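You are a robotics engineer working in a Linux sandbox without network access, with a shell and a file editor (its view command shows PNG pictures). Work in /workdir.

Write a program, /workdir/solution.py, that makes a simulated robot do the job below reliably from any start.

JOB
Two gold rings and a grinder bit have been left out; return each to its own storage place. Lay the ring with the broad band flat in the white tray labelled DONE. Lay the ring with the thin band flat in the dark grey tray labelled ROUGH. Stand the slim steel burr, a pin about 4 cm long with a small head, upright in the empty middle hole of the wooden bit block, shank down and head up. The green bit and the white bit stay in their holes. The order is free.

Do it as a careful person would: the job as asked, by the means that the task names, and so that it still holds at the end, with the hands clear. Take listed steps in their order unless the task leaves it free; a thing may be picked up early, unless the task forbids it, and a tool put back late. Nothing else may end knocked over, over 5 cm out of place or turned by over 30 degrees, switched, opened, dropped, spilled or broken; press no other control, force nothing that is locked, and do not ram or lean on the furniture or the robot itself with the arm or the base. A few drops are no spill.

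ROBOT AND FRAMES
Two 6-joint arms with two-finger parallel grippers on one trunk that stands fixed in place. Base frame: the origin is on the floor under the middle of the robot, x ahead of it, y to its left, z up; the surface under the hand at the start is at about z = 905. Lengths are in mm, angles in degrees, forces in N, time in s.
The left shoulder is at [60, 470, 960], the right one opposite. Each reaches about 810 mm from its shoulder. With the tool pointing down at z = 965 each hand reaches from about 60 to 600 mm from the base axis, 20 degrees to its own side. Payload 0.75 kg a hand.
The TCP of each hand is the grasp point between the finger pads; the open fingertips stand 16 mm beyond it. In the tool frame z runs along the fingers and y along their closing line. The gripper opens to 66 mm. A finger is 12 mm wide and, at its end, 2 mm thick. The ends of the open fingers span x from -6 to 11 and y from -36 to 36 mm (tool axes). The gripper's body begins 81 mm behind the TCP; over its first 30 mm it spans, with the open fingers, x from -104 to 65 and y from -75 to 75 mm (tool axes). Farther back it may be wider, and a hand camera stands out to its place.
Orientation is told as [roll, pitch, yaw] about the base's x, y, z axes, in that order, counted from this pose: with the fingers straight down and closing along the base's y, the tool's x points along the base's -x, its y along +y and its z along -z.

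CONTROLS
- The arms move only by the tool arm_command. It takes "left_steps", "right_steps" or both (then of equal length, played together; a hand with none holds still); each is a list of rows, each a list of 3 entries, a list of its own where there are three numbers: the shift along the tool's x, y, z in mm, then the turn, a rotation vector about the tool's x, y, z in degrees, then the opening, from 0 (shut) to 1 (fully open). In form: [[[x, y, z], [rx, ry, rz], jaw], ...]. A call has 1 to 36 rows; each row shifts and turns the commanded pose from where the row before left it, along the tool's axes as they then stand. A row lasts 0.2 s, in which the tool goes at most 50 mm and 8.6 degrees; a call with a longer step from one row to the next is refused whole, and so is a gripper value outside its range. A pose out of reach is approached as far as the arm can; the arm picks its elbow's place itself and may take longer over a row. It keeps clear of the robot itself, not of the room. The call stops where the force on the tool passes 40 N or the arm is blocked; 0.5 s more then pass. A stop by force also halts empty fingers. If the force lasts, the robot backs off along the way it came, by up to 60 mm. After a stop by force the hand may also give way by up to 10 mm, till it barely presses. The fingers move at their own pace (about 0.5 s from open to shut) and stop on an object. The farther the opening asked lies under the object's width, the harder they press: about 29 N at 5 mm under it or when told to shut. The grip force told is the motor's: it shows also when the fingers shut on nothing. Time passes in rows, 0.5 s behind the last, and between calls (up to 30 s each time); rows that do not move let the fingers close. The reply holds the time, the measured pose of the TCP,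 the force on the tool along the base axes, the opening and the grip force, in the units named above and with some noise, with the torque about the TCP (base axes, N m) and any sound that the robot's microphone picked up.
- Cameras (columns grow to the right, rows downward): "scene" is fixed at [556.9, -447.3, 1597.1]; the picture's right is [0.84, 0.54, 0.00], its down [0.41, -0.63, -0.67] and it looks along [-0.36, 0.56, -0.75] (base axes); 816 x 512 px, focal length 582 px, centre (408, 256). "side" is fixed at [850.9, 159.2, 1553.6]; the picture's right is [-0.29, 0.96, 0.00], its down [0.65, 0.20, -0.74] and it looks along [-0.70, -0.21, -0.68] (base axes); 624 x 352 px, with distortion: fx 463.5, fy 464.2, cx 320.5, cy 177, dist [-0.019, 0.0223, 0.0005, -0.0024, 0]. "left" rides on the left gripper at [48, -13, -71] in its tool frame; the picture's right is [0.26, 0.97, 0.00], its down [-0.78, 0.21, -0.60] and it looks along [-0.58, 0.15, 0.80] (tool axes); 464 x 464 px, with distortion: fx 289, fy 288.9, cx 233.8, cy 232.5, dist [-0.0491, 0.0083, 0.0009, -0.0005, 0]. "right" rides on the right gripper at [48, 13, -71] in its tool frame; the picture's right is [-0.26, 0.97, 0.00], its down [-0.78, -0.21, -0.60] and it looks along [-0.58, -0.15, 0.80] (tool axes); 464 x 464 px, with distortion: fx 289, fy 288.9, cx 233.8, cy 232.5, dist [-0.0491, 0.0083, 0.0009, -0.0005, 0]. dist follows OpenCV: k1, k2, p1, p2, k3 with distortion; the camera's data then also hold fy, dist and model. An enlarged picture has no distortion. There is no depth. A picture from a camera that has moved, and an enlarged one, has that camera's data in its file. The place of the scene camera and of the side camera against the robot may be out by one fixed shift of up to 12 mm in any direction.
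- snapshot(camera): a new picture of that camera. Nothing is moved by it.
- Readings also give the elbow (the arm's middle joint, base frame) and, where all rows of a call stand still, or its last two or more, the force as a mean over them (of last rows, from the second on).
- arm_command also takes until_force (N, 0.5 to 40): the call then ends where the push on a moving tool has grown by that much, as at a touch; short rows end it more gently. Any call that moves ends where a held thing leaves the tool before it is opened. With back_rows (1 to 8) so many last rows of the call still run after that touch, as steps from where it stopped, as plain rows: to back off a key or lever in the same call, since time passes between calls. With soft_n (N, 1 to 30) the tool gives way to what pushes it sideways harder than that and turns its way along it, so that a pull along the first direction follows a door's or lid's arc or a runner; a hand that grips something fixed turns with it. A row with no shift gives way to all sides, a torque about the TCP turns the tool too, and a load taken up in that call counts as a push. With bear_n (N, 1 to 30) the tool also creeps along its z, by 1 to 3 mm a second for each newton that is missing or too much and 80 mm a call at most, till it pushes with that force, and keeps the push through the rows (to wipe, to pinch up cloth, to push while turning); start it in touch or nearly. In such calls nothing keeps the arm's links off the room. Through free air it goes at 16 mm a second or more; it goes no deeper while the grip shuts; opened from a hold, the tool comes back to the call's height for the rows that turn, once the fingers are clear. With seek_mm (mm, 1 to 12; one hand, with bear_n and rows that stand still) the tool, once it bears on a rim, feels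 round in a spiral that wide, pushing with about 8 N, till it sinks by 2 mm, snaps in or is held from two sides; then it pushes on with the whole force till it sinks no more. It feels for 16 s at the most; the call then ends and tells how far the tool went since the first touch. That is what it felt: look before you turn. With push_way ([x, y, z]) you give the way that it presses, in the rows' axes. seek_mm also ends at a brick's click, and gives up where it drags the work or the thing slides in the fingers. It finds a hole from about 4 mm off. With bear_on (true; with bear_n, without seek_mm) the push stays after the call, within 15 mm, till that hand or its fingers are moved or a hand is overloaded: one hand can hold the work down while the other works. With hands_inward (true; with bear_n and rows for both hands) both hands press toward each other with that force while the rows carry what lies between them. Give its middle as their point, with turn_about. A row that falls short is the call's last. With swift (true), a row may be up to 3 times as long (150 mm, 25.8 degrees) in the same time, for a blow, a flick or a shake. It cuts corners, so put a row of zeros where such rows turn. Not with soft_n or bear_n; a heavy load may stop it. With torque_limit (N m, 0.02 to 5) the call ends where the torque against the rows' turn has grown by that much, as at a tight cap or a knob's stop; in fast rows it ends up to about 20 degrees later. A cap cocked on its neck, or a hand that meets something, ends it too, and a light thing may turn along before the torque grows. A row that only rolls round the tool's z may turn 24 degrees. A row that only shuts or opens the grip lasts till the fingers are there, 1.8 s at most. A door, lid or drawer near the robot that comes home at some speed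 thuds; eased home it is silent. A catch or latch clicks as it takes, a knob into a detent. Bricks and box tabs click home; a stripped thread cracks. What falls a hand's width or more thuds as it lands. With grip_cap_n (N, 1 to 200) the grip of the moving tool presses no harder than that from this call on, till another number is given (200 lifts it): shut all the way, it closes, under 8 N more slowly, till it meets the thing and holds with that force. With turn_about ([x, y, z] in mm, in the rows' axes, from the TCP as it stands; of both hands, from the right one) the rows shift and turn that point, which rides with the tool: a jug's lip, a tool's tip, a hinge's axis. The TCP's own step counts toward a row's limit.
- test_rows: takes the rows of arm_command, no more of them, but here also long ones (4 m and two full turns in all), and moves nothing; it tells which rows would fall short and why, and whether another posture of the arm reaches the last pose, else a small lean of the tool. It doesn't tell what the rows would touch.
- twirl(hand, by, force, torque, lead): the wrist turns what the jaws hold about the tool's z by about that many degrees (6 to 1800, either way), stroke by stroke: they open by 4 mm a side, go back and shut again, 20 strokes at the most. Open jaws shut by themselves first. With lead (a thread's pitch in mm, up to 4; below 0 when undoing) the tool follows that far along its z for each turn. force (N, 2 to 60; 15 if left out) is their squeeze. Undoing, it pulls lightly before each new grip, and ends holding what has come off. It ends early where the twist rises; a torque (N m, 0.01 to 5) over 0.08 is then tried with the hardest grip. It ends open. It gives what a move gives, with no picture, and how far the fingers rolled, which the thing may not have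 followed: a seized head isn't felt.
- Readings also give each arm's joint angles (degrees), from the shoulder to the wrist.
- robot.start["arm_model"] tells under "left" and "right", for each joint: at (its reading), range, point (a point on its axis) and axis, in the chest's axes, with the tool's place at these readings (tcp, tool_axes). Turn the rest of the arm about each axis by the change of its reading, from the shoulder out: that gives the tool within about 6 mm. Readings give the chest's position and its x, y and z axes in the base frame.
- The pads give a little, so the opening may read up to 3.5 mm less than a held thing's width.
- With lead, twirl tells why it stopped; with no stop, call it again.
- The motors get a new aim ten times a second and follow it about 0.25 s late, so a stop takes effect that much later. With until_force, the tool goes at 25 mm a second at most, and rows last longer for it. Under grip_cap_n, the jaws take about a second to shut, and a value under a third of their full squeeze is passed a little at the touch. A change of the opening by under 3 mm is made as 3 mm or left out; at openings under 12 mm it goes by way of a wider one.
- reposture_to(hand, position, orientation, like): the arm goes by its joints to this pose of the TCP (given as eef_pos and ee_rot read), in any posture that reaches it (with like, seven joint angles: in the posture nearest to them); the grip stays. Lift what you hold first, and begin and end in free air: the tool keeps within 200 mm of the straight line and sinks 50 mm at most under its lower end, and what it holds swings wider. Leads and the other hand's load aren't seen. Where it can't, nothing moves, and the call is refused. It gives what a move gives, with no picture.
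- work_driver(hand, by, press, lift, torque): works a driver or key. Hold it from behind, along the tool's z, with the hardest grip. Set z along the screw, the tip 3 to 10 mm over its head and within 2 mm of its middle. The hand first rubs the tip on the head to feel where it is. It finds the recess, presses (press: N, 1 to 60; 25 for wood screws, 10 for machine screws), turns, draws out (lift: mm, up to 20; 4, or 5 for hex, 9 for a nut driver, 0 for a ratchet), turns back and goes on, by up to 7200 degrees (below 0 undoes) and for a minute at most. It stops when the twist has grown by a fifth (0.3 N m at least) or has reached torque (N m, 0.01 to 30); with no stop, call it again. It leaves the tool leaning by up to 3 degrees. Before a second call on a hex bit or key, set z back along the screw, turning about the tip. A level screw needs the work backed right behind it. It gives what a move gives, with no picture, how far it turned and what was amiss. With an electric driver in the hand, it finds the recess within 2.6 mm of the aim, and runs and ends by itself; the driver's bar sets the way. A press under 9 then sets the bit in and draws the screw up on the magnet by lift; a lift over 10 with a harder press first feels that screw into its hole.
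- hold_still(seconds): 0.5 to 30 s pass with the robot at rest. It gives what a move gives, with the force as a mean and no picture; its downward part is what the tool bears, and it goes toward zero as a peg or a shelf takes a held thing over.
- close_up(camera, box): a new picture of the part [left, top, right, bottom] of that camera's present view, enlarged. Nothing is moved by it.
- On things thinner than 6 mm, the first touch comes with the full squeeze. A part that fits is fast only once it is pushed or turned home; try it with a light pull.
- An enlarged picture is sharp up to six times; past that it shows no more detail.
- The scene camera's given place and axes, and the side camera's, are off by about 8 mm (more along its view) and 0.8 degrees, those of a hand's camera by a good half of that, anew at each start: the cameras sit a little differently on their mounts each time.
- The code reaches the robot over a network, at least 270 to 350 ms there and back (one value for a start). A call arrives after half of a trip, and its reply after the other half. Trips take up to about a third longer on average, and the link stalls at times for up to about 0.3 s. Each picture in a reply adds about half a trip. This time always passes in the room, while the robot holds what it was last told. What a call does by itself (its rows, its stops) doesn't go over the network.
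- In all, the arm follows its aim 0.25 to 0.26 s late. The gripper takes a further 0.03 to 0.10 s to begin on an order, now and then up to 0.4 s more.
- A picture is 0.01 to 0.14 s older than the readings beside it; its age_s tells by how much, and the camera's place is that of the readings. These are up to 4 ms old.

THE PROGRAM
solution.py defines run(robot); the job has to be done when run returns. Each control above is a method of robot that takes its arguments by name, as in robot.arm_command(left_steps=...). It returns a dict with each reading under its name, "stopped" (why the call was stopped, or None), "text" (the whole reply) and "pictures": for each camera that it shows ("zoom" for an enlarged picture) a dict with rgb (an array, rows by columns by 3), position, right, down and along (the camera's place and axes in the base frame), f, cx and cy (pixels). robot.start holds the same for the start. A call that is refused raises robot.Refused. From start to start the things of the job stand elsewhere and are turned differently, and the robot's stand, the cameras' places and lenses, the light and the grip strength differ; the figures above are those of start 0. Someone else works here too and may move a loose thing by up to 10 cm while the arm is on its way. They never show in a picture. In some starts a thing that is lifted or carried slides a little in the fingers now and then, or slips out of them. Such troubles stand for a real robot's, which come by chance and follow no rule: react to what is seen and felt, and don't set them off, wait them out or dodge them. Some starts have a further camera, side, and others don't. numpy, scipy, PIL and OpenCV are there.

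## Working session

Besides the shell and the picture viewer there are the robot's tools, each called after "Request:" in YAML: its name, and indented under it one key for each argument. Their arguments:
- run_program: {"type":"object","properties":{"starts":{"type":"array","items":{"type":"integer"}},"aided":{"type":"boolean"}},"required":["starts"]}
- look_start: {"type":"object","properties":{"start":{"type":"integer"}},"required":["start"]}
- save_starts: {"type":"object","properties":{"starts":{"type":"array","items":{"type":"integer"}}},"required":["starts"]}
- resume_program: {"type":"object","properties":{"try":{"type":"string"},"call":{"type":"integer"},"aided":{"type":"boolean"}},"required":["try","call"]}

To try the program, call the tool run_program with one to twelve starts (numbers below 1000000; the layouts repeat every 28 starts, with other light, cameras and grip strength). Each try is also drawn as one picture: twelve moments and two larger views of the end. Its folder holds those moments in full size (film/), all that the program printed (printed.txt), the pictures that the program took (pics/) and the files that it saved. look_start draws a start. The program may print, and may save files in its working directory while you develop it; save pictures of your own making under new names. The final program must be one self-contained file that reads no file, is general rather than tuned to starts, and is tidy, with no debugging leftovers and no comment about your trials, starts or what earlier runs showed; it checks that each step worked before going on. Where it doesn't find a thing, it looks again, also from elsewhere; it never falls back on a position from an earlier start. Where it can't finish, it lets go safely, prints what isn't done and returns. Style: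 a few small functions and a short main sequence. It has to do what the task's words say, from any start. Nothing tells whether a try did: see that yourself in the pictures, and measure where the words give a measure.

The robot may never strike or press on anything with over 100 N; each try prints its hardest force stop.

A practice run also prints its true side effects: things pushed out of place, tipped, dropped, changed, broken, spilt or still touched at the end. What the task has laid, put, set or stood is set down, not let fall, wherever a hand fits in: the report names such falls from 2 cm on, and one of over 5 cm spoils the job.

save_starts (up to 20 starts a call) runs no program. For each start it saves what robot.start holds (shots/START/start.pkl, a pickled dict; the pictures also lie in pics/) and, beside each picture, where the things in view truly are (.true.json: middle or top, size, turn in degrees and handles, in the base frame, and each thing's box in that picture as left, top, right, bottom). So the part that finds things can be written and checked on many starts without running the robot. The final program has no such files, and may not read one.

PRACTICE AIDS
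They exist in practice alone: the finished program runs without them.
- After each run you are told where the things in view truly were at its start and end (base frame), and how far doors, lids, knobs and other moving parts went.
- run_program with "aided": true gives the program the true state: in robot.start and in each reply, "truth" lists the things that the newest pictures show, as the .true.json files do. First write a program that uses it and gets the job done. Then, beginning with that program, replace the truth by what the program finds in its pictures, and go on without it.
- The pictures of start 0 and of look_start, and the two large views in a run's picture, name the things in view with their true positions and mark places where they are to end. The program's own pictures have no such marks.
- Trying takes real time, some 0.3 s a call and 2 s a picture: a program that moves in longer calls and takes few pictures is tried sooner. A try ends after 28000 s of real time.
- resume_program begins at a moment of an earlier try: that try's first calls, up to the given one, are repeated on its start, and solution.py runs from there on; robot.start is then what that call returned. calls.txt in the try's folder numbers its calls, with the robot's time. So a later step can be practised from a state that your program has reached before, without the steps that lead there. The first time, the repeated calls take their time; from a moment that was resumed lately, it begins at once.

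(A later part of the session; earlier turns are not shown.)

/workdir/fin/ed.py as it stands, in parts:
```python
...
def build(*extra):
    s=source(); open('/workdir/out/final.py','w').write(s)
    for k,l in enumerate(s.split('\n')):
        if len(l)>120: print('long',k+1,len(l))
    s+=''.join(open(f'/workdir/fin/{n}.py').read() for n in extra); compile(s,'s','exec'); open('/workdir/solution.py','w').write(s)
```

```bash
cd /workdir; cat fin/c.py
```

```text
# ---------------------------------------------------------------- planning

HIGH, LOW = 70.0, 35.0               # fingertip heights that clear everything, and all but the bits
SLANT = -38.0                        # lean of the grasp from which the burr can be turned upright
OPENINGS = {"ring": 34.0, "burr": 22.0}
WIDTHS = {"ring": (14.0, 22.0), "burr": (0.7, 3.5)}         # the opening reads between these in a good grip
BOXES = {"tray": [(68, 0, 2, 50, 16), (-68, 0, 2, 50, 16), (0, 48, 70, 2, 16), (0, -48, 70, 2, 16)],
         "block": [(0, 0, 45, 20, 20), (30, 0, 5, 5, 52), (-30, 0, 5, 5, 52)],
         "ring": [(0, 0, 10, 10, 6)], "burr": [(0, 0, 19, 3, 6)]}        # middle, half size and top of each part
BODY = np.array([(x, y, -91) for x in (-33, 0, 37) for y in np.linspace(-78, 78, 14)]    # the gripper's underside
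                + [(x, y, z) for y in np.linspace(-31, 31, 6) for x, z in
                   ((64, -87), (50, -87), (-55, -105), (-75, -112), (-95, -118), (-104, -134), (-112, -150))])


def kind(name):
    return name.split()[-1]


def room(poses, opening, things):
    """The least gap between the hand and these things."""
    fingers = [finger(opening, side).reshape(4, 4, 3) for side in (-1, 1)]
    body = np.vstack([BODY] + [np.linspace(f[k], f[k + 1], 6).reshape(-1, 3) for f in fingers for k in range(3)])
    points, gaps = np.vstack([pose[:3] + body @ tool_axes(*pose[3:]).T for pose in poses]), [100.0]
    for name, thing in things.items():
        local = (points - at_height(thing.place, 0)) @ turn(thing.heading * UP)
        for x, y, half_x, half_y, top in BOXES[kind(name)]:
            gaps.append(np.max(np.c_[np.abs(local[:, :2] - [x, y]) - [half_x, half_y], local[:, 2] - top], 1).min())
    return min(gaps)


def choices(hand, options, opening, things, least, over=HIGH):
    """Of some (cost, pose) options, those that leave the least gap asked for and are in reach, the best first."""
    rated = [(cost, room([goal], opening, things), goal) for cost, goal in options]
    for _, gap, goal in sorted(rated, key=lambda r: r[0] + 3 * max(0.0, least + 12 - r[1])):
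        if gap > least and hand.reaches(lifted(goal, over), goal):
            yield goal


def first(goals, purpose):
    goal = next(goals, None)
    if goal is None:
        raise Trouble(f"no way was found to {purpose}")
    return goal


def outward(hand, point):
    return heading_of(point - hand.shoulder)


def grasp_pose(point, heading, lean, height=0.0):
    """The pose in which the fingers' lowest part is at this point, or so much higher."""
    height += point[2] - BENCH + TIP_HALF * abs(np.sin(np.radians(lean)))
    return pose_at(point + way(heading) * np.clip(lean / 8.5, -4.5, 4.5), height, heading, lean)


def grasps(hand, point, headings, leans):
    """Options for a grasp; an upright hand that faces away from its shoulder costs least."""
    ahead = outward(hand, point)
    return [(abs(lean) + abs(wrap(heading - ahead)) / 15, grasp_pose(point, ahead + wrap(heading - ahead), lean))
            for heading in headings for lean in leans]


def rise(hand, height=HIGH):
    if hand.tip[2] < BENCH + height - 5:
        above = lifted(hand.pose, height)
        if len(hand.route([above])) < 2:
            above[:3] -= 40 * way(outward(hand, hand.tip))
        hand.move(above, 10.0)


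def travel(hand, goal, height=HIGH, pace=30.0):
    """Up to a safe height, across, and down to the goal."""
    rise(hand, height)
    hand.move(lifted(goal, height), pace)
    if goal[2] < BENCH + height:
        hand.move(goal, 10.0)


# ---------------------------------------------------------------- finding

SURVEY = np.array([(200, 270, 0), (350, 330, 0), (350, 130, 0), (200, 70, 0), (300, 75, -40)])    # x, y, heading
EDGE = 210.0                         # the bench begins here or farther ahead
AROUND = sorted(itertools.product((0, 58, -58), (0, 58, -58), [0]), key=np.linalg.norm)           # steps of a search
FINDERS = {"tray": trays_in, "block": blocks_in, "ring": rings_in, "burr": rods_in}
TRAY_OF = {"broad ring": "white tray", "thin ring": "grey tray"}
PAIRS = ("white tray", "grey tray"), ("broad ring", "thin ring")        # the first has the greater trait


def look_at(hand, name, guess):
    """Bring the camera near to where a thing is thought to be; gives what is seen there of its kind."""
    short, height = (55, 120) if kind(name) == "tray" else (90, HIGH)
    ahead, far = outward(hand, guess.place), np.linalg.norm((guess.place - hand.shoulder)[:2])
    rise(hand)
    hand.jaw = FULL_OPEN
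    travel(hand, pose_at(hand.shoulder + min(far - short, 520) * way(ahead), height, ahead))
    if kind(name) == "tray":
        return trays_in(hand.view_of(hand.shoot()), guess.place, 100)
    if kind(name) == "ring":
        ring = ring_in(hand.close_up(guess.place, 45), guess, 30)
        return [ring] if ring.score > 0.55 else []
    if name == "burr":
        return burrs_in(hand.close_up(guess.place, 55), guess, 30)
    view = hand.close_up(at_height(guess.place, 25), 75)
    return [b._replace(trait=head_above(view, middle_hole(view, b))) for b in blocks_in(view, guess.place, 30)]


class Cell:
    """The two hands, of which one works at a time, and what is known of the things."""

    def __init__(self, robot):
        self.hands, self.active = [Hand(robot, "left"), Hand(robot, "right")], None
        self.held, self.held_from = None, None
        self.things, self.seen_by = {}, {}
        self.surveys, self.views, self.old_leads = 0, [], []

    def park(self, but=None):
        for hand in self.hands:
            if hand is not but and self.active in (None, hand):
                travel(hand, pose_at([260, 380 * hand.side], 170, 0))

    def take(self, hand):
        """Park the other hand and let this one work."""
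        self.park(but=hand)
        self.active, hand.offset = hand, np.zeros(3)
        return hand

    def others(self, name):
        return {other: thing for other, thing in self.things.items() if other != name}

    def nearest_hand(self, *places):
        return min(self.hands, key=lambda hand: max(np.linalg.norm(place - hand.shoulder) for place in places))

    def place_of(self, name):
        return (self.things.get(name) or self.find(name)).place

    def survey(self):
        """Photograph the bench with both hands, each time from other places; the first time, calibrate them."""
        self.views, aside = [], 25 * way(137 * self.surveys) * (self.surveys > 0)
        for hand in self.hands:
            rise(self.take(hand))
            hand.jaw, pictures = FULL_OPEN, []
            for x, y, heading in SURVEY * [1, hand.side, hand.side] + aside:
                travel(hand, pose_at([x, y], 170, heading))
                pictures.append(hand.shoot())
            if self.surveys == 0:
                calibrate_mount(hand, [hand.view_of(picture) for picture in pictures])
                calibrate_bias(hand, [hand.view_of(picture) for picture in pictures[:4]])
            self.views += [hand.view_of(picture) for picture in pictures]
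        self.surveys += 1

    def is_new(self, name, thing):
        """Is this something else than the other known things of its kind?"""
        size = 80 if kind(name) == "tray" else 30
        return all(apart(thing, other) > size for key, other in self.others(name).items() if kind(key) == kind(name))

    def leads(self, name):
        """The likeliest few places of a thing, going by the last survey; those that came up before count less."""
        def promise(thing):
            return thing.score - 0.08 * sum(key == name and apart(thing, old) < 30 for key, old in self.old_leads)

        found, leads, half = [], [], 200.0 if name == "burr" else 160.0      # a dropped burr may roll far back
        for view in self.views:
            found += FINDERS[kind(name)](view, [EDGE + half, view.place[1]], np.array([half, 230]))
        for thing in sorted(found, key=promise, reverse=True):
            if len(leads) < 4 and self.is_new(name, thing) and all(apart(thing, lead) > 30 for lead in leads):
                leads.append(thing._replace(place=at_height(thing.place, 0)))
        self.old_leads += [(name, lead) for lead in leads]
        return leads

    def guesses(self, name):
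        """Where to look for a thing: where it was last and around there, then where new surveys lead."""
        if name in self.things:
            last = self.things.pop(name)
            places = [at_height(last.place + step, 0) for step in AROUND]
            yield from (last._replace(place=place) for place in places if place[0] > EDGE - 20)
        else:
            yield from self.leads(name)
        for _ in range(2):
            self.survey()
            yield from self.leads(name)

    def footing(self, name, place):
        """Where a thing seen at this place rests: on the bench, but the burr may have fallen on the block."""
        on_top = hit(self.active.eye, place - self.active.eye, BENCH + BLOCK_TOP)
        fallen = name == "burr" and "block" in self.things and is_over(on_top, self.things["block"], (45, 20))
        return on_top if fallen else at_height(place, 0)

    def find(self, name, hand=None):
        """See a thing afresh and from near by, looking for it elsewhere if it has gone."""
        for guess in self.guesses(name):
            for thing in look_at(self.take(hand or self.nearest_hand(guess.place)), name, guess):
                if self.is_new(name, thing):
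                    self.things[name] = thing._replace(place=self.footing(name, thing.place))
                    self.seen_by[name] = self.active
                    self.tell_apart()
                    return self.things[name]
        raise Trouble(f"the {name} is nowhere to be seen")

    def tell_apart(self):
        """Of a pair, the traits tell which is which."""
        for one, other in PAIRS:
            if {one, other} <= self.things.keys() and self.things[one].trait < self.things[other].trait:
                for known in (self.things, self.seen_by):
                    known[one], known[other] = known[other], known[one]
                raise Trouble(f"what was taken for the {one} is the {other}")

    def find_with_neighbours(self, name, hand=None):
        """The hands place things a little differently, so what stands close must be seen by the same one."""
        thing, hand = self.find(name, hand), self.active
        for other, neighbour in self.others(name).items():
            if kind(other) in ("tray", "block") and apart(thing, neighbour) < 130 and self.seen_by[other] is not hand:
                self.find(other, hand)
        return thing

    def sight(self, hand, name, within):
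        """Measure a ring or the burr again from the pose of the grasp."""
        match, size, least = (burr_in, 22, 0.44) if name == "burr" else (ring_in, 14, 0.55)
        guess = self.things[name]
        view = hand.close_up(guess.place, within + size)
        thing = match(view, guess, within)
        if thing.score < least:
            raise Trouble(f"the {name} is not lying where it was")
        place = hit(view.place, thing.place - view.place, guess.place[2])
        self.things[name] = thing._replace(place=place, trait=guess.trait)
        return self.things[name]


# ---------------------------------------------------------------- handling

def rest(hand, level):
    hand.touch(level)
    if not -18 < hand.tip[2] - level < 15:
        raise Trouble(f"the {hand.name} hand does not find the surface where it should be")


def straddle(cell, hand, name, goal):
    """Rest the open fingers on both sides of a thing, correcting by sight; gives the pose of the grasp."""
    turned, lean = goal[3] - cell.things[name].heading, goal[4]
    thing = cell.sight(hand, name, 25.0)
    hand.grip(OPENINGS[kind(name)])
    for height in [14.0] + [6.0] * 6:
        hand.move(grasp_pose(thing.place, thing.heading + turned, lean, height), 6.0)
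        rest(hand, goal[2])
        hand.offset = hand.offset + (goal[2] - hand.tip[2]) * UP
        thing = cell.sight(hand, name, 10.0)
        goal = grasp_pose(thing.place, thing.heading + turned, lean)
        along, across, _ = np.abs((hand.tip - goal[:3]) @ turn(goal[3] * UP))
        if along < (1.2 if lean == SLANT else 2.0) and across < 3.0:
            return goal
        hand.nod(hand.tip[2] + 6.0)
    raise Trouble(f"the fingers do not settle beside the {name}")


def pick(cell, hand, name, goal):
    travel(cell.take(hand), lifted(goal, HIGH))
    goal = straddle(cell, hand, name, goal)
    hand.grip(0.0)
    least, most = WIDTHS[kind(name)]
    if not least < hand.opening < most:
        hand.grip(OPENINGS[kind(name)])
        raise Trouble(f"the {name} was not gripped")
    cell.held, cell.held_from = name, goal


def let_go(cell, hand, place, opening):
    name, cell.held = cell.held, None
    cell.things[name] = cell.things[name]._replace(place=at_height(place, 0))
    hand.grip(opening)


def put_down(cell, hand, goal):
    """Carry the held thing to the goal, low unless something is in the way; lower it till it rests, and let go."""
    steps = between([lifted(hand.pose, LOW), lifted(goal, LOW)], 15.0, 15.0)
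    height = LOW if room(steps, hand.opening, cell.others(cell.held)) > 10 else HIGH
    travel(hand, lifted(goal, goal[2] - BENCH + 17.0), height, 15.0)
    rest(hand, goal[2])
    let_go(cell, hand, hand.tip, OPENINGS[kind(cell.held)] - 4.0)
    hand.move(lifted(hand.pose, LOW), 10.0)


def free_hand(cell, hand):
    """Put back what is still held or, failing that, lower it where the hand is; then let go."""
    with suppress(Trouble):
        if cell.held and hand.holding:
            travel(hand, lifted(cell.held_from, HIGH), pace=15.0)
            put_down(cell, hand, cell.held_from)
    with suppress(Trouble):
        if cell.held and hand.holding:
            hand.touch(BENCH)
    with suppress(Trouble):
        if cell.held:
            let_go(cell, hand, hand.tip, OPENINGS[kind(cell.held)])


# ---------------------------------------------------------------- the rings

def lies_in(cell, ring, tray):
    return {ring, tray} <= cell.things.keys() and is_over(cell.things[ring].place, cell.things[tray], (60, 40))


def tray_pose(cell, hand, ring):
    """Where the hand sets the ring down: as near its tray's middle and as upright as it can."""
    tray, options = cell.things[TRAY_OF[ring]], []
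    for x, y, lean in itertools.product((-32, -16, 0, 16, 32), (-12, 0, 12), (0.0, 12.0, 24.0, 36.0)):
        spot = tray.place + turn(tray.heading * UP) @ [x, y, 0]
        options.append((np.hypot(x, y) / 3 + lean, grasp_pose(spot, outward(hand, spot), lean, TRAY_FLOOR)))
    return first(choices(hand, options, OPENINGS["ring"], cell.others(ring), 3.0), f"reach into the {TRAY_OF[ring]}")


def bring_ring(cell, ring):
    """Carry a ring to its tray; true if it is seen lying there already."""
    tray = TRAY_OF[ring]
    hand = cell.nearest_hand(cell.place_of(ring), cell.place_of(tray))
    cell.find(tray, hand)
    cell.find_with_neighbours(ring, hand)
    if lies_in(cell, ring, tray):
        return True
    goal = tray_pose(cell, cell.take(hand), ring)
    options = grasps(hand, cell.things[ring].place, range(0, 360, 15), (0.0, 12.0, 24.0))
    grasp = first(choices(hand, options, OPENINGS["ring"], cell.others(ring), -3.0), f"grasp the {ring}")
    pick(cell, hand, ring, grasp)
    put_down(cell, hand, goal)
    return False


def lay_ring(cell, ring):
    """Bring a ring a step nearer to lying alone in its tray; true once it is seen there."""
    for stray in TRAY_OF.keys() - {ring}:
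        if lies_in(cell, stray, TRAY_OF[ring]):
            bring_ring(cell, stray)
    return bring_ring(cell, ring)


# ---------------------------------------------------------------- the burr

def slanted_grasp(cell, burr, least):
    """The right hand's grasp from which a burr can be turned upright, or None."""
    options = grasps(cell.hands[1], burr.place, [burr.heading], [SLANT])
    return next(choices(cell.hands[1], options, OPENINGS["burr"], cell.others("burr"), least), None)


def handy_lies(cell):
    """Ways for the burr to lie in which it can be taken at a slant even if it rolls a little, the nearest first."""
    burr, right = cell.things["burr"], cell.hands[1]
    lies = [Thing(0, at_height((x, y), 0), heading)
            for x, y, heading in itertools.product(range(320, 421, 20), range(-380, 1, 20), range(0, 360, 20))]
    for lie in sorted(lies, key=lambda lie: apart(lie, burr) + abs(wrap(lie.heading - burr.heading))):
        rolled = [Thing(0, lie.place + 15 * way(outward(right, lie.place)), lie.heading + off) for off in (0, -15, 15)]
        clear = room([pose_at(lie.place, 0, lie.heading + 90)], 40.0, cell.others("burr")) > 15
        if clear and all(slanted_grasp(cell, other, 15.0) is not None for other in rolled):
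            yield lie


def reposition_burr(cell, hand):
    """Lay the burr where the right hand has the reach and the room to take it at a slant."""
    burr, others = cell.things["burr"], cell.others("burr")
    options = grasps(hand, burr.place, [burr.heading, burr.heading + 180], (0.0, 12.0, -12.0, 24.0, -24.0))
    grasp = first(choices(hand, options, OPENINGS["burr"], others, -3.0), "grasp the burr")
    ways = (grasps(hand, lie.place, [lie.heading + grasp[3] - burr.heading], [grasp[4]]) for lie in handy_lies(cell))
    goals = (goal for options in ways for goal in choices(hand, options, OPENINGS["burr"], others, 10.0))
    goal = first(goals, "lay the burr within reach")
    pick(cell, hand, "burr", grasp)
    put_down(cell, hand, goal)


class Pin:
    """The held burr: its shank's direction and end, from the fingertips in tool axes."""

    def __init__(self, hand, burr):
        self.hand, between_pads = hand, [1, 0, 1]
        self.shank = unit(hand.axes.T @ -(way(burr.heading) + 0.05 * UP) * between_pads)
        self.end = hand.axes.T @ (burr.place + 1.5 * UP - 19 * way(burr.heading) - hand.tip) * between_pads
        self.lean = np.degrees(np.arctan2(self.shank[0], self.shank[2])) + 2.0

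    @property
    def point(self):
        return self.hand.tip + self.hand.axes @ self.end

    @property
    def corners(self):
        flank = np.cross(self.shank, [0, 1, 0])
        return np.array([self.end + along * self.shank + x * flank + [0, y, 0]
                         for along in (0.4, -20) for x in (-1.5, 1.5) for y in (-2, 2)])

    def measure(self, within, view=None):
        found = shank_end_in(view or self.hand.close_up(self.point, 13.0), self.end, self.shank, within)
        if found.score < 0.45:
            raise Trouble("the burr's shank is not where it should be")
        self.end = found.place

    def end_shows(self):
        return shank_end_in(self.hand.close_up(self.point, 12.0), self.end, self.shank, (1.2, 2.5)).score > 0.6

    def pose(self, point, heading):
        """The hand's pose in which the burr is upright with its end at this point."""
        return np.r_[point - tool_axes(heading, self.lean) @ self.end, heading, self.lean]

    def level(self, z):
        """The fingertips' level when the end is at this one."""
        return z + self.hand.tip[2] - self.point[2]

    def landing(self, z):
        """Where the end comes down when the shoulder alone moves."""
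        return hit(self.point, np.cross(self.hand.shoulder_motion[3:], self.point - self.hand.shoulder), z)


def see_hole(hand, pin, around, within):
    """Find the hole, and measure the shank's end anew if it is in the same picture; gives the view as well."""
    view = hand.close_up(around, within + 5)
    if np.linalg.norm(pin.point - around) < within:
        pin.measure((1.5, 1.5), view)
    view.hide(pin.corners)
    hole = hole_in(view, around, within)
    if hole.score < 0.42:
        raise Trouble("the block's empty hole is not in sight")
    return hole.place, view


def gauge_hole(hand, pin, block, heading):
    """Sight the hole, tell its distance by the block's size, then feel the block's top beside it."""
    hole = middle_hole(hand.close_up(at_height(block.place, 35), 85), block)
    for height in (45.0, 20.0):
        hand.move(pin.pose(hole + height * UP, heading), 12.0)
        hole, _ = see_hole(hand, pin, hole, 16.0)
    hole = hole_by_size(hand.view_of(hand.shoot()), hole, block.heading)
    pin.measure((6.0, 2.0))
    hand.move(pin.pose(hole + 6 * way(heading + 90) + 10 * UP, heading), 5.0)
    hand.touch(pin.level(hole[2]), 1.5, 6.0)
    if pin.point[2] < hole[2] - 6.0:
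        raise Trouble("the burr does not find the block's top")
    hole[2] = pin.point[2]
    hand.nod(pin.level(hole[2] + 8.0))
    return see_hole(hand, pin, hole, 18.0)[0]


def line_up(hand, pin, hole, aside):
    """Bring the shank's end by sight to where it will come down in the hole; gives the hole as last seen."""
    for _ in range(10):
        if pin.point[2] < hole[2] + 3.5:
            hand.nod(pin.level(hole[2] + 6.0))
        hole, view = see_hole(hand, pin, hole, 9.0)
        miss = pin.landing(hole[2]) - hole - aside
        if np.linalg.norm(miss) < 0.4:
            break
        hand.shift((hole[2] + 6.0 - pin.point[2]) * UP - miss, 3.0)
    return hole, view


def slip_in(hand, pin, hole, heading):
    """Line the shank up over the hole and lower it, again and again till it is felt and seen to go in."""
    start, across, tops = hole, pin.end[1], []
    for beyond in (0.0, 0.0, 0.6, -0.6, 0.0, 1.2, -1.2, 0.3, -0.3):
        hole, view = line_up(hand, pin, hole, beyond * way(heading))
        if np.linalg.norm(hole - start) > 15 or abs(pin.end[1] - across) > 0.6:
            raise Trouble("the block or the burr is being pushed askew")
        hand.touch(pin.level(hole[2]), 1.5, 5.0)
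        if not pin.end_shows() and pin.point[2] < hole[2] - 3.5:
            return hole
        tops.append(pin.point[2])
        hole = hit(view.place, hole - view.place, np.mean(tops[-3:]))
    raise Trouble("the burr does not go into the hole")


def heading_at_block(cell, hand, pin):
    """The hand comes from a long side of the block, between the bits, and best askew to its own arm."""
    block, options = cell.things["block"], []
    hole, ahead = at_height(block.place, BLOCK_TOP), outward(hand, block.place)
    for side, off in itertools.product((-90, 90), range(-35, 36, 5)):
        askew = wrap(block.heading + side + off - ahead)
        options.append((abs(off) / 2 + max(0, 45 - abs(askew)) / 2 + abs(askew) / 30, pin.pose(hole, ahead + askew)))
    return first(choices(hand, options, 13.0, cell.others("burr"), 1.0, HIGH + 15), "reach the hole")[3]


def insert_burr(cell, hand, grasp):
    pick(cell, hand, "burr", grasp)
    pin, block = Pin(hand, cell.things["burr"]), cell.things["block"]
    hand.move(lifted(hand.pose, 25.0), 8.0)
    pin.measure((7.0, 4.0))
    hand.offset = np.zeros(3)
    heading = heading_at_block(cell, hand, pin)
    travel(hand, pin.pose(at_height(block.place, BLOCK_TOP + 45), heading), HIGH + 5, 12.0)
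    hole = slip_in(hand, pin, gauge_hole(hand, pin, block, heading), heading)
    let_go(cell, hand, hole, 13.0)
    hand.shift(5 * UP - 18 * way(heading), 5.0)


def stand_burr(cell):
    """Bring the burr a step nearer to standing in the block; true once it is seen there."""
    right = cell.hands[1]
    block = cell.find("block", right)
    if block.trait > 0.45 and apart(block, cell.things.get("burr", block)) < 40:
        return True
    burr, hand = cell.find_with_neighbours("burr"), cell.seen_by["burr"]
    grasp = slanted_grasp(cell, burr, 5.0) if hand is right else None
    if grasp is None:
        reposition_burr(cell, hand)
    else:
        insert_burr(cell, right, grasp)
    return False


# ---------------------------------------------------------------- the job

GOALS = {"the broad ring lying in the white tray": lambda cell: lay_ring(cell, "broad ring"),
         "the thin ring lying in the grey tray": lambda cell: lay_ring(cell, "thin ring"),
         "the burr standing in the block": stand_burr}


def attempt(cell, step, *arguments):
    """Take a step and give its result; if it does not work out, say why and free the hand."""
    try:
        return step(cell, *arguments)
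    except Trouble as trouble:
        print(f"Note: {trouble}.")
        free_hand(cell, cell.active)
        return None


def achieve(cell, goal):
    return any(attempt(cell, GOALS[goal]) for _ in range(6))


def run(robot):
    cell = Cell(robot)
    for name in (*TRAY_OF.values(), *TRAY_OF, "block", "burr"):
        attempt(cell, Cell.find, name)
    for goal in GOALS:
        achieve(cell, goal)
    undone = [goal for goal in GOALS if not achieve(cell, goal)]    # a last look at each, mending what has not held
    attempt(cell, Cell.park)
    for goal in undone:
        print(f"Not done: {goal}.")
```

```bash
cd /workdir; ls runs/030_start1222; cut -c1-220 runs/030_start1222/printed.txt | head -90
```

```text
calls.txt
film
film.png
log.txt
pics
printed.txt
solution.py
views.pkl
Note: what was taken for the broad ring is the thin ring.
Note: the thin ring was not gripped.
```

```bash
cd /workdir; grep -n -i -B30 -A14 "not gripped" runs/030_start1222/log.txt | cut -c1-220; cat fin/spy.py | head -70; cat dev/pick.py
```

```text
5- leads grey tray [(0.7, 438.0, 56.0)]
6- LOOK grey tray left [438.  56.] ['0.60 [443.39  54.65] h90 t-0.61'] 29 
7- leads broad ring [(0.93, 330.0, 3.0), (0.89, 288.0, 178.0)]
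8- LOOK broad ring left [330.   3.] ['0.92 [331.39   5.87] h0 t3.59'] 30 
9- leads thin ring [(0.89, 288.0, 178.0)]
10- LOOK thin ring left [288. 178.] ['0.88 [291.02 182.93] h0 t5.52'] 31 
11-TROUBLE what was taken for the broad ring is the thin ring
12- leads block [(0.56, 410.0, -235.0)]
13- LOOK block right [ 410. -235.] ['0.54 [ 410.17 -237.44] h122 t0.02'] 32 
14- leads burr [(0.88, 561.0, -56.0), (0.83, 335.0, -42.0), (0.72, 497.0, -11.0), (0.71, 499.0, 116.0)]
15- MISS burr right [561. -56.] [] 33 None
16- LOOK burr right [335. -42.] ['0.87 [336.71 -43.07] h2 t0.00'] 34 None
17- LOOK white tray left [377. 305.] ['0.68 [376.95 305.28] h0 t0.02'] 35 
18- LOOK broad ring left [291. 183.] ['0.87 [291.06 182.69] h0 t5.47'] 36 
19-  sight broad ring 0.92 [289.17 182.42] h0 t5.47 tip [287.97 182.85 972.34] offset 0.0
20-   touch () [12.8 12.9 10.   9.4  6.   3.3  1.8 -0.5 -1.7 -1.6 -1.6]
21-  sight broad ring 0.88 [290.67 183.26] h0 t5.47 tip [287.46 184.9  905.48] offset 1.6
22-   touch () [ 3.6  3.7  3.7  1.1 -0.   0.1  0.1]
23-  sight broad ring 0.87 [290.74 182.98] h0 t5.47 tip [289.98 183.49 904.93] offset 1.5
24-GRIP 19.0
25-   touch () [19.3 19.3 16.8 14.3 11.7  8.3  7.4  3.7  2.7  2.5  2.4  2.3  2.3  2.1]
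26- LOOK white tray left [377. 305.] ['0.65 [376.25 301.72] h0 t-0.01'] 40 
27- LOOK broad ring left [377. 305.] ['0.90 [375.81 301.66] h0 t5.67'] 41 
28-GOAL True the broad ring lying in the white tray
29- LOOK grey tray left [443.  55.] ['0.63 [443.67  54.45] h90 t-0.62'] 42 
30- LOOK thin ring left [331.   6.] ['0.92 [331.45   6.01] h0 t3.61'] 43 
31-  sight thin ring 0.95 [330.29   3.83] h0 t3.61 tip [333.43   4.98 979.49] offset 0.0
32-   touch () [0.9 1.3 1.4 1.4 1.5]
33-  sight thin ring 0.91 [329.33   6.39] h0 t3.61 tip [329.89   5.63 904.74] offset -1.5
34-GRIP 0.0
35:TROUBLE the thin ring was not gripped
36- LOOK grey tray left [444.  54.] ['0.61 [443.7   54.44] h90 t-0.62'] 46 
37- LOOK thin ring left [329.   6.] ['0.91 [331.49   6.07] h0 t3.59'] 47 
38-  sight thin ring 0.95 [330.21   4.  ] h0 t3.59 tip [332.63   5.88 979.2 ] offset 0.0
39-   touch () [10.6 10.6 10.4 10.2  8.9  8.2  2.   1.9 -0.9 -3.3 -3.3 -3.4]
40-  sight thin ring 0.91 [331.49   4.88] h0 t3.59 tip [328.8    5.56 905.2 ] offset 3.4
41-GRIP 20.0
42-   touch () [16.  13.5 13.3 13.5 14.7 14.8 10.5 10.6  5.7  5.6  1.4  1.3  1.3]
43- LOOK grey tray left [444.  54.] ['0.59 [444.    54.24] h89 t-0.62'] 50 
44- LOOK thin ring left [444.  55.] ['0.89 [445.88  54.14] h0 t3.55'] 51 
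45-GOAL True the thin ring lying in the grey tray
46- LOOK block right [ 410. -237.] ['0.54 [ 410.04 -237.66] h122 t0.04'] 52 
47- LOOK burr right [337. -43.] ['0.90 [337.67 -42.61] h2 t0.00'] 53 None
48-  sight burr 0.63 [336.07 -43.41] h-1 t0.00 tip [336.14 -40.37 970.69] offset 0.0
49-   touch () [10.  10.   9.9  7.6  5.   2.8  0.2  0.1  0.1]


import pickle as _pickle, time as _time, traceback as _tb, sys as _sys
_out = open("log.txt", "w")
_KEPT, SEEN, _H = [], {}, []
np.set_printoptions(precision=2, suppress=True, linewidth=200)
def say(*a): print(*a, file=_out, flush=True)
def tr(n='steel burr bit'):
    t = SEEN.get(n); return t and (t['centre'], t['tilt'])
class Spy:
    def __init__(s, robot):
        s.robot, s.start, s.Refused, s.n = robot, robot.start, robot.Refused, 0
        s.note(robot.start)
    def note(s, r):
        for t in r.get('truth') or []:
            if 'centre' in t: SEEN[t['name']] = t
    def __getattr__(s, name):
        f = getattr(s.robot, name)
        def call(**kw):
            r = f(**kw); s.n += 1; s.note(r)
            if r.get("stopped"): say("STOP call", s.n, r["stopped"], r.get('left_eef_pos'), r.get('right_eef_pos'))
            if "heard" in r["text"]: say("NOTE", s.n, [l for l in r["text"].split("\n") if "heard" in l])
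            return r
        return call
def _after(owner, name, log):
    f = owner[name] if isinstance(owner, dict) else getattr(owner, name)
    def g(*a, **k):
        r = f(*a, **k); log(r, *a, **k); return r
    owner.__setitem__(name, g) if isinstance(owner, dict) else setattr(owner, name, g)
def _sh(t): return f"{t.score:.2f} {t.place[:2]} h{t.heading:.0f} t{t.trait:.2f}"
def _keep(view, hand, picture):
    f, names = _sys._getframe(2), []
    while f and len(names) < 3:
        if f.f_code.co_name not in ('g', 'close_up', '<listcomp>'): names.append((f.f_code.co_name, f.f_locals.get('name', ''), f.f_locals.get('guess')))
        f = f.f_back
    d = dict(view.__dict__); d["rgb"] = cv2.imencode(".png", view.rgb)[1]; d["free"] = cv2.imencode(".png", view.free)[1]
    _KEPT.append((names[0][0], d, dict(name=names[0][1], guess=names[0][2] and tuple(names[0][2]), hand=hand.name, truth=dict(SEEN))))
_G = globals()
_after(Hand, 'view_of', _keep)
_after(Hand, 'send', lambda r, h, p: _H.append(h.tip[2]))
_touch = Hand.touch
def _t(h, level, *a):
    _H[:] = [h.tip[2]]
    try: _touch(h, level, *a)
    finally: say('   touch', a, (np.array(_H) - level).round(1))
Hand.touch = _t
_after(Hand, 'grip', lambda r, h, o: o == 0 and say('GRIP', h.opening))
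_after(Cell, 'survey', lambda r, c: say('SURVEY', c.surveys))
_after(Cell, 'leads', lambda r, c, n: say(' leads', n, [(round(float(t.score), 2), *t.place[:2].round().tolist()) for t in r]))
_after(Cell, 'sight', lambda r, c, h, n, w: say('  sight', n, _sh(r), 'tip', h.tip, 'offset', h.offset[2].round(1)))
_after(_G, 'look_at', lambda r, h, n, g: say(' LOOK' if r else ' MISS', n, h.name, g.place[:2].round(), [_sh(t) for t in r], len(_KEPT) - 1, tr() if n == 'burr' else ''))
_after(_G, 'see_hole', lambda r, h, p, a, w: say('    hole', r[0], 'end', p.end))
_after(_G, 'line_up', lambda r, h, p, hole, aside: say('   lined', (p.landing(r[0][2]) - r[0]) @ turn(h.angles[0] * UP)))
_after(Pin, 'end_shows', lambda r, p: say('PECK', r, p.point, tr()))
_after(_G, 'slip_in', lambda r, *a: say('IN'))
_after(_G, 'reposition_burr', lambda r, *a: say('REPOSITIONED'))
_after(_G, 'achieve', lambda r, c, g: say('GOAL', r, g))
_free = free_hand
def free_hand(cell, hand):
    say('TROUBLE', _sys.exc_info()[1]); _free(cell, hand)
_run = run
def run(robot):
    t = _time.time()
    try:
        _run(Spy(robot))
    except Exception:
        say(_tb.format_exc()); print(_tb.format_exc()[-300:])
    say("TIME", round(_time.time() - t), "cpu", round(_time.process_time()))
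    _pickle.dump(_KEPT, open("views.pkl", "wb"))
import sys; sys.path.insert(0,'/workdir/dev')
from ld import *
class View: pass
cols=int(sys.argv[1]); scale=float(sys.argv[2]); ims=[];lab=[]
for a in sys.argv[3:]:
    r,ks=a.split(':'); L=load(glob.glob('/workdir/runs/*'+r)[-1] if False else 'runs/'+r,View)
    if ks=='?': print([(k,t,m.get('name','')) for k,(t,v,m) in enumerate(L)][:110]); continue
    for k in eval('['+ks+']'):
        tag,v,m=L[k]; im=bgr(v.rgb); im[cv2.Canny(v.free*255,50,100)>0]=(0,0,255)
        ims.append(im); lab.append(f'{r.split("start")[-1]}:{k} {tag} {m.get("name","")}')
if ims: mont(ims,cols,'/workdir/out/m1.png',scale,lab)
```

```bash
cd /workdir/fin && python3 -c "from ed import *; build()" && cd .. && cmp solution.py out/final.py && wc -l solution.py && tail -22 solution.py && python3 -m pyflakes solution.py 2>&1 | head; grep -n "open(\|pickle\|truth\|\.json" solution.py; md5sum solution.py
```

```text
1222 solution.py
    try:
        return step(cell, *arguments)
    except Trouble as trouble:
        print(f"Note: {trouble}.")
        free_hand(cell, cell.active)
        return None


def achieve(cell, goal):
    return any(attempt(cell, GOALS[goal]) for _ in range(6))


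def run(robot):
    cell = Cell(robot)
    for name in (*TRAY_OF.values(), *TRAY_OF, "block", "burr"):
        attempt(cell, Cell.find, name)
    for goal in GOALS:
        achieve(cell, goal)
    undone = [goal for goal in GOALS if not achieve(cell, goal)]    # a last look at each, mending what has not held
    attempt(cell, Cell.park)
    for goal in undone:
        print(f"Not done: {goal}.")
python3.13: No module named pyflakes
0ad928ed4c17a86cdcef9eb6183548b6  solution.py
```

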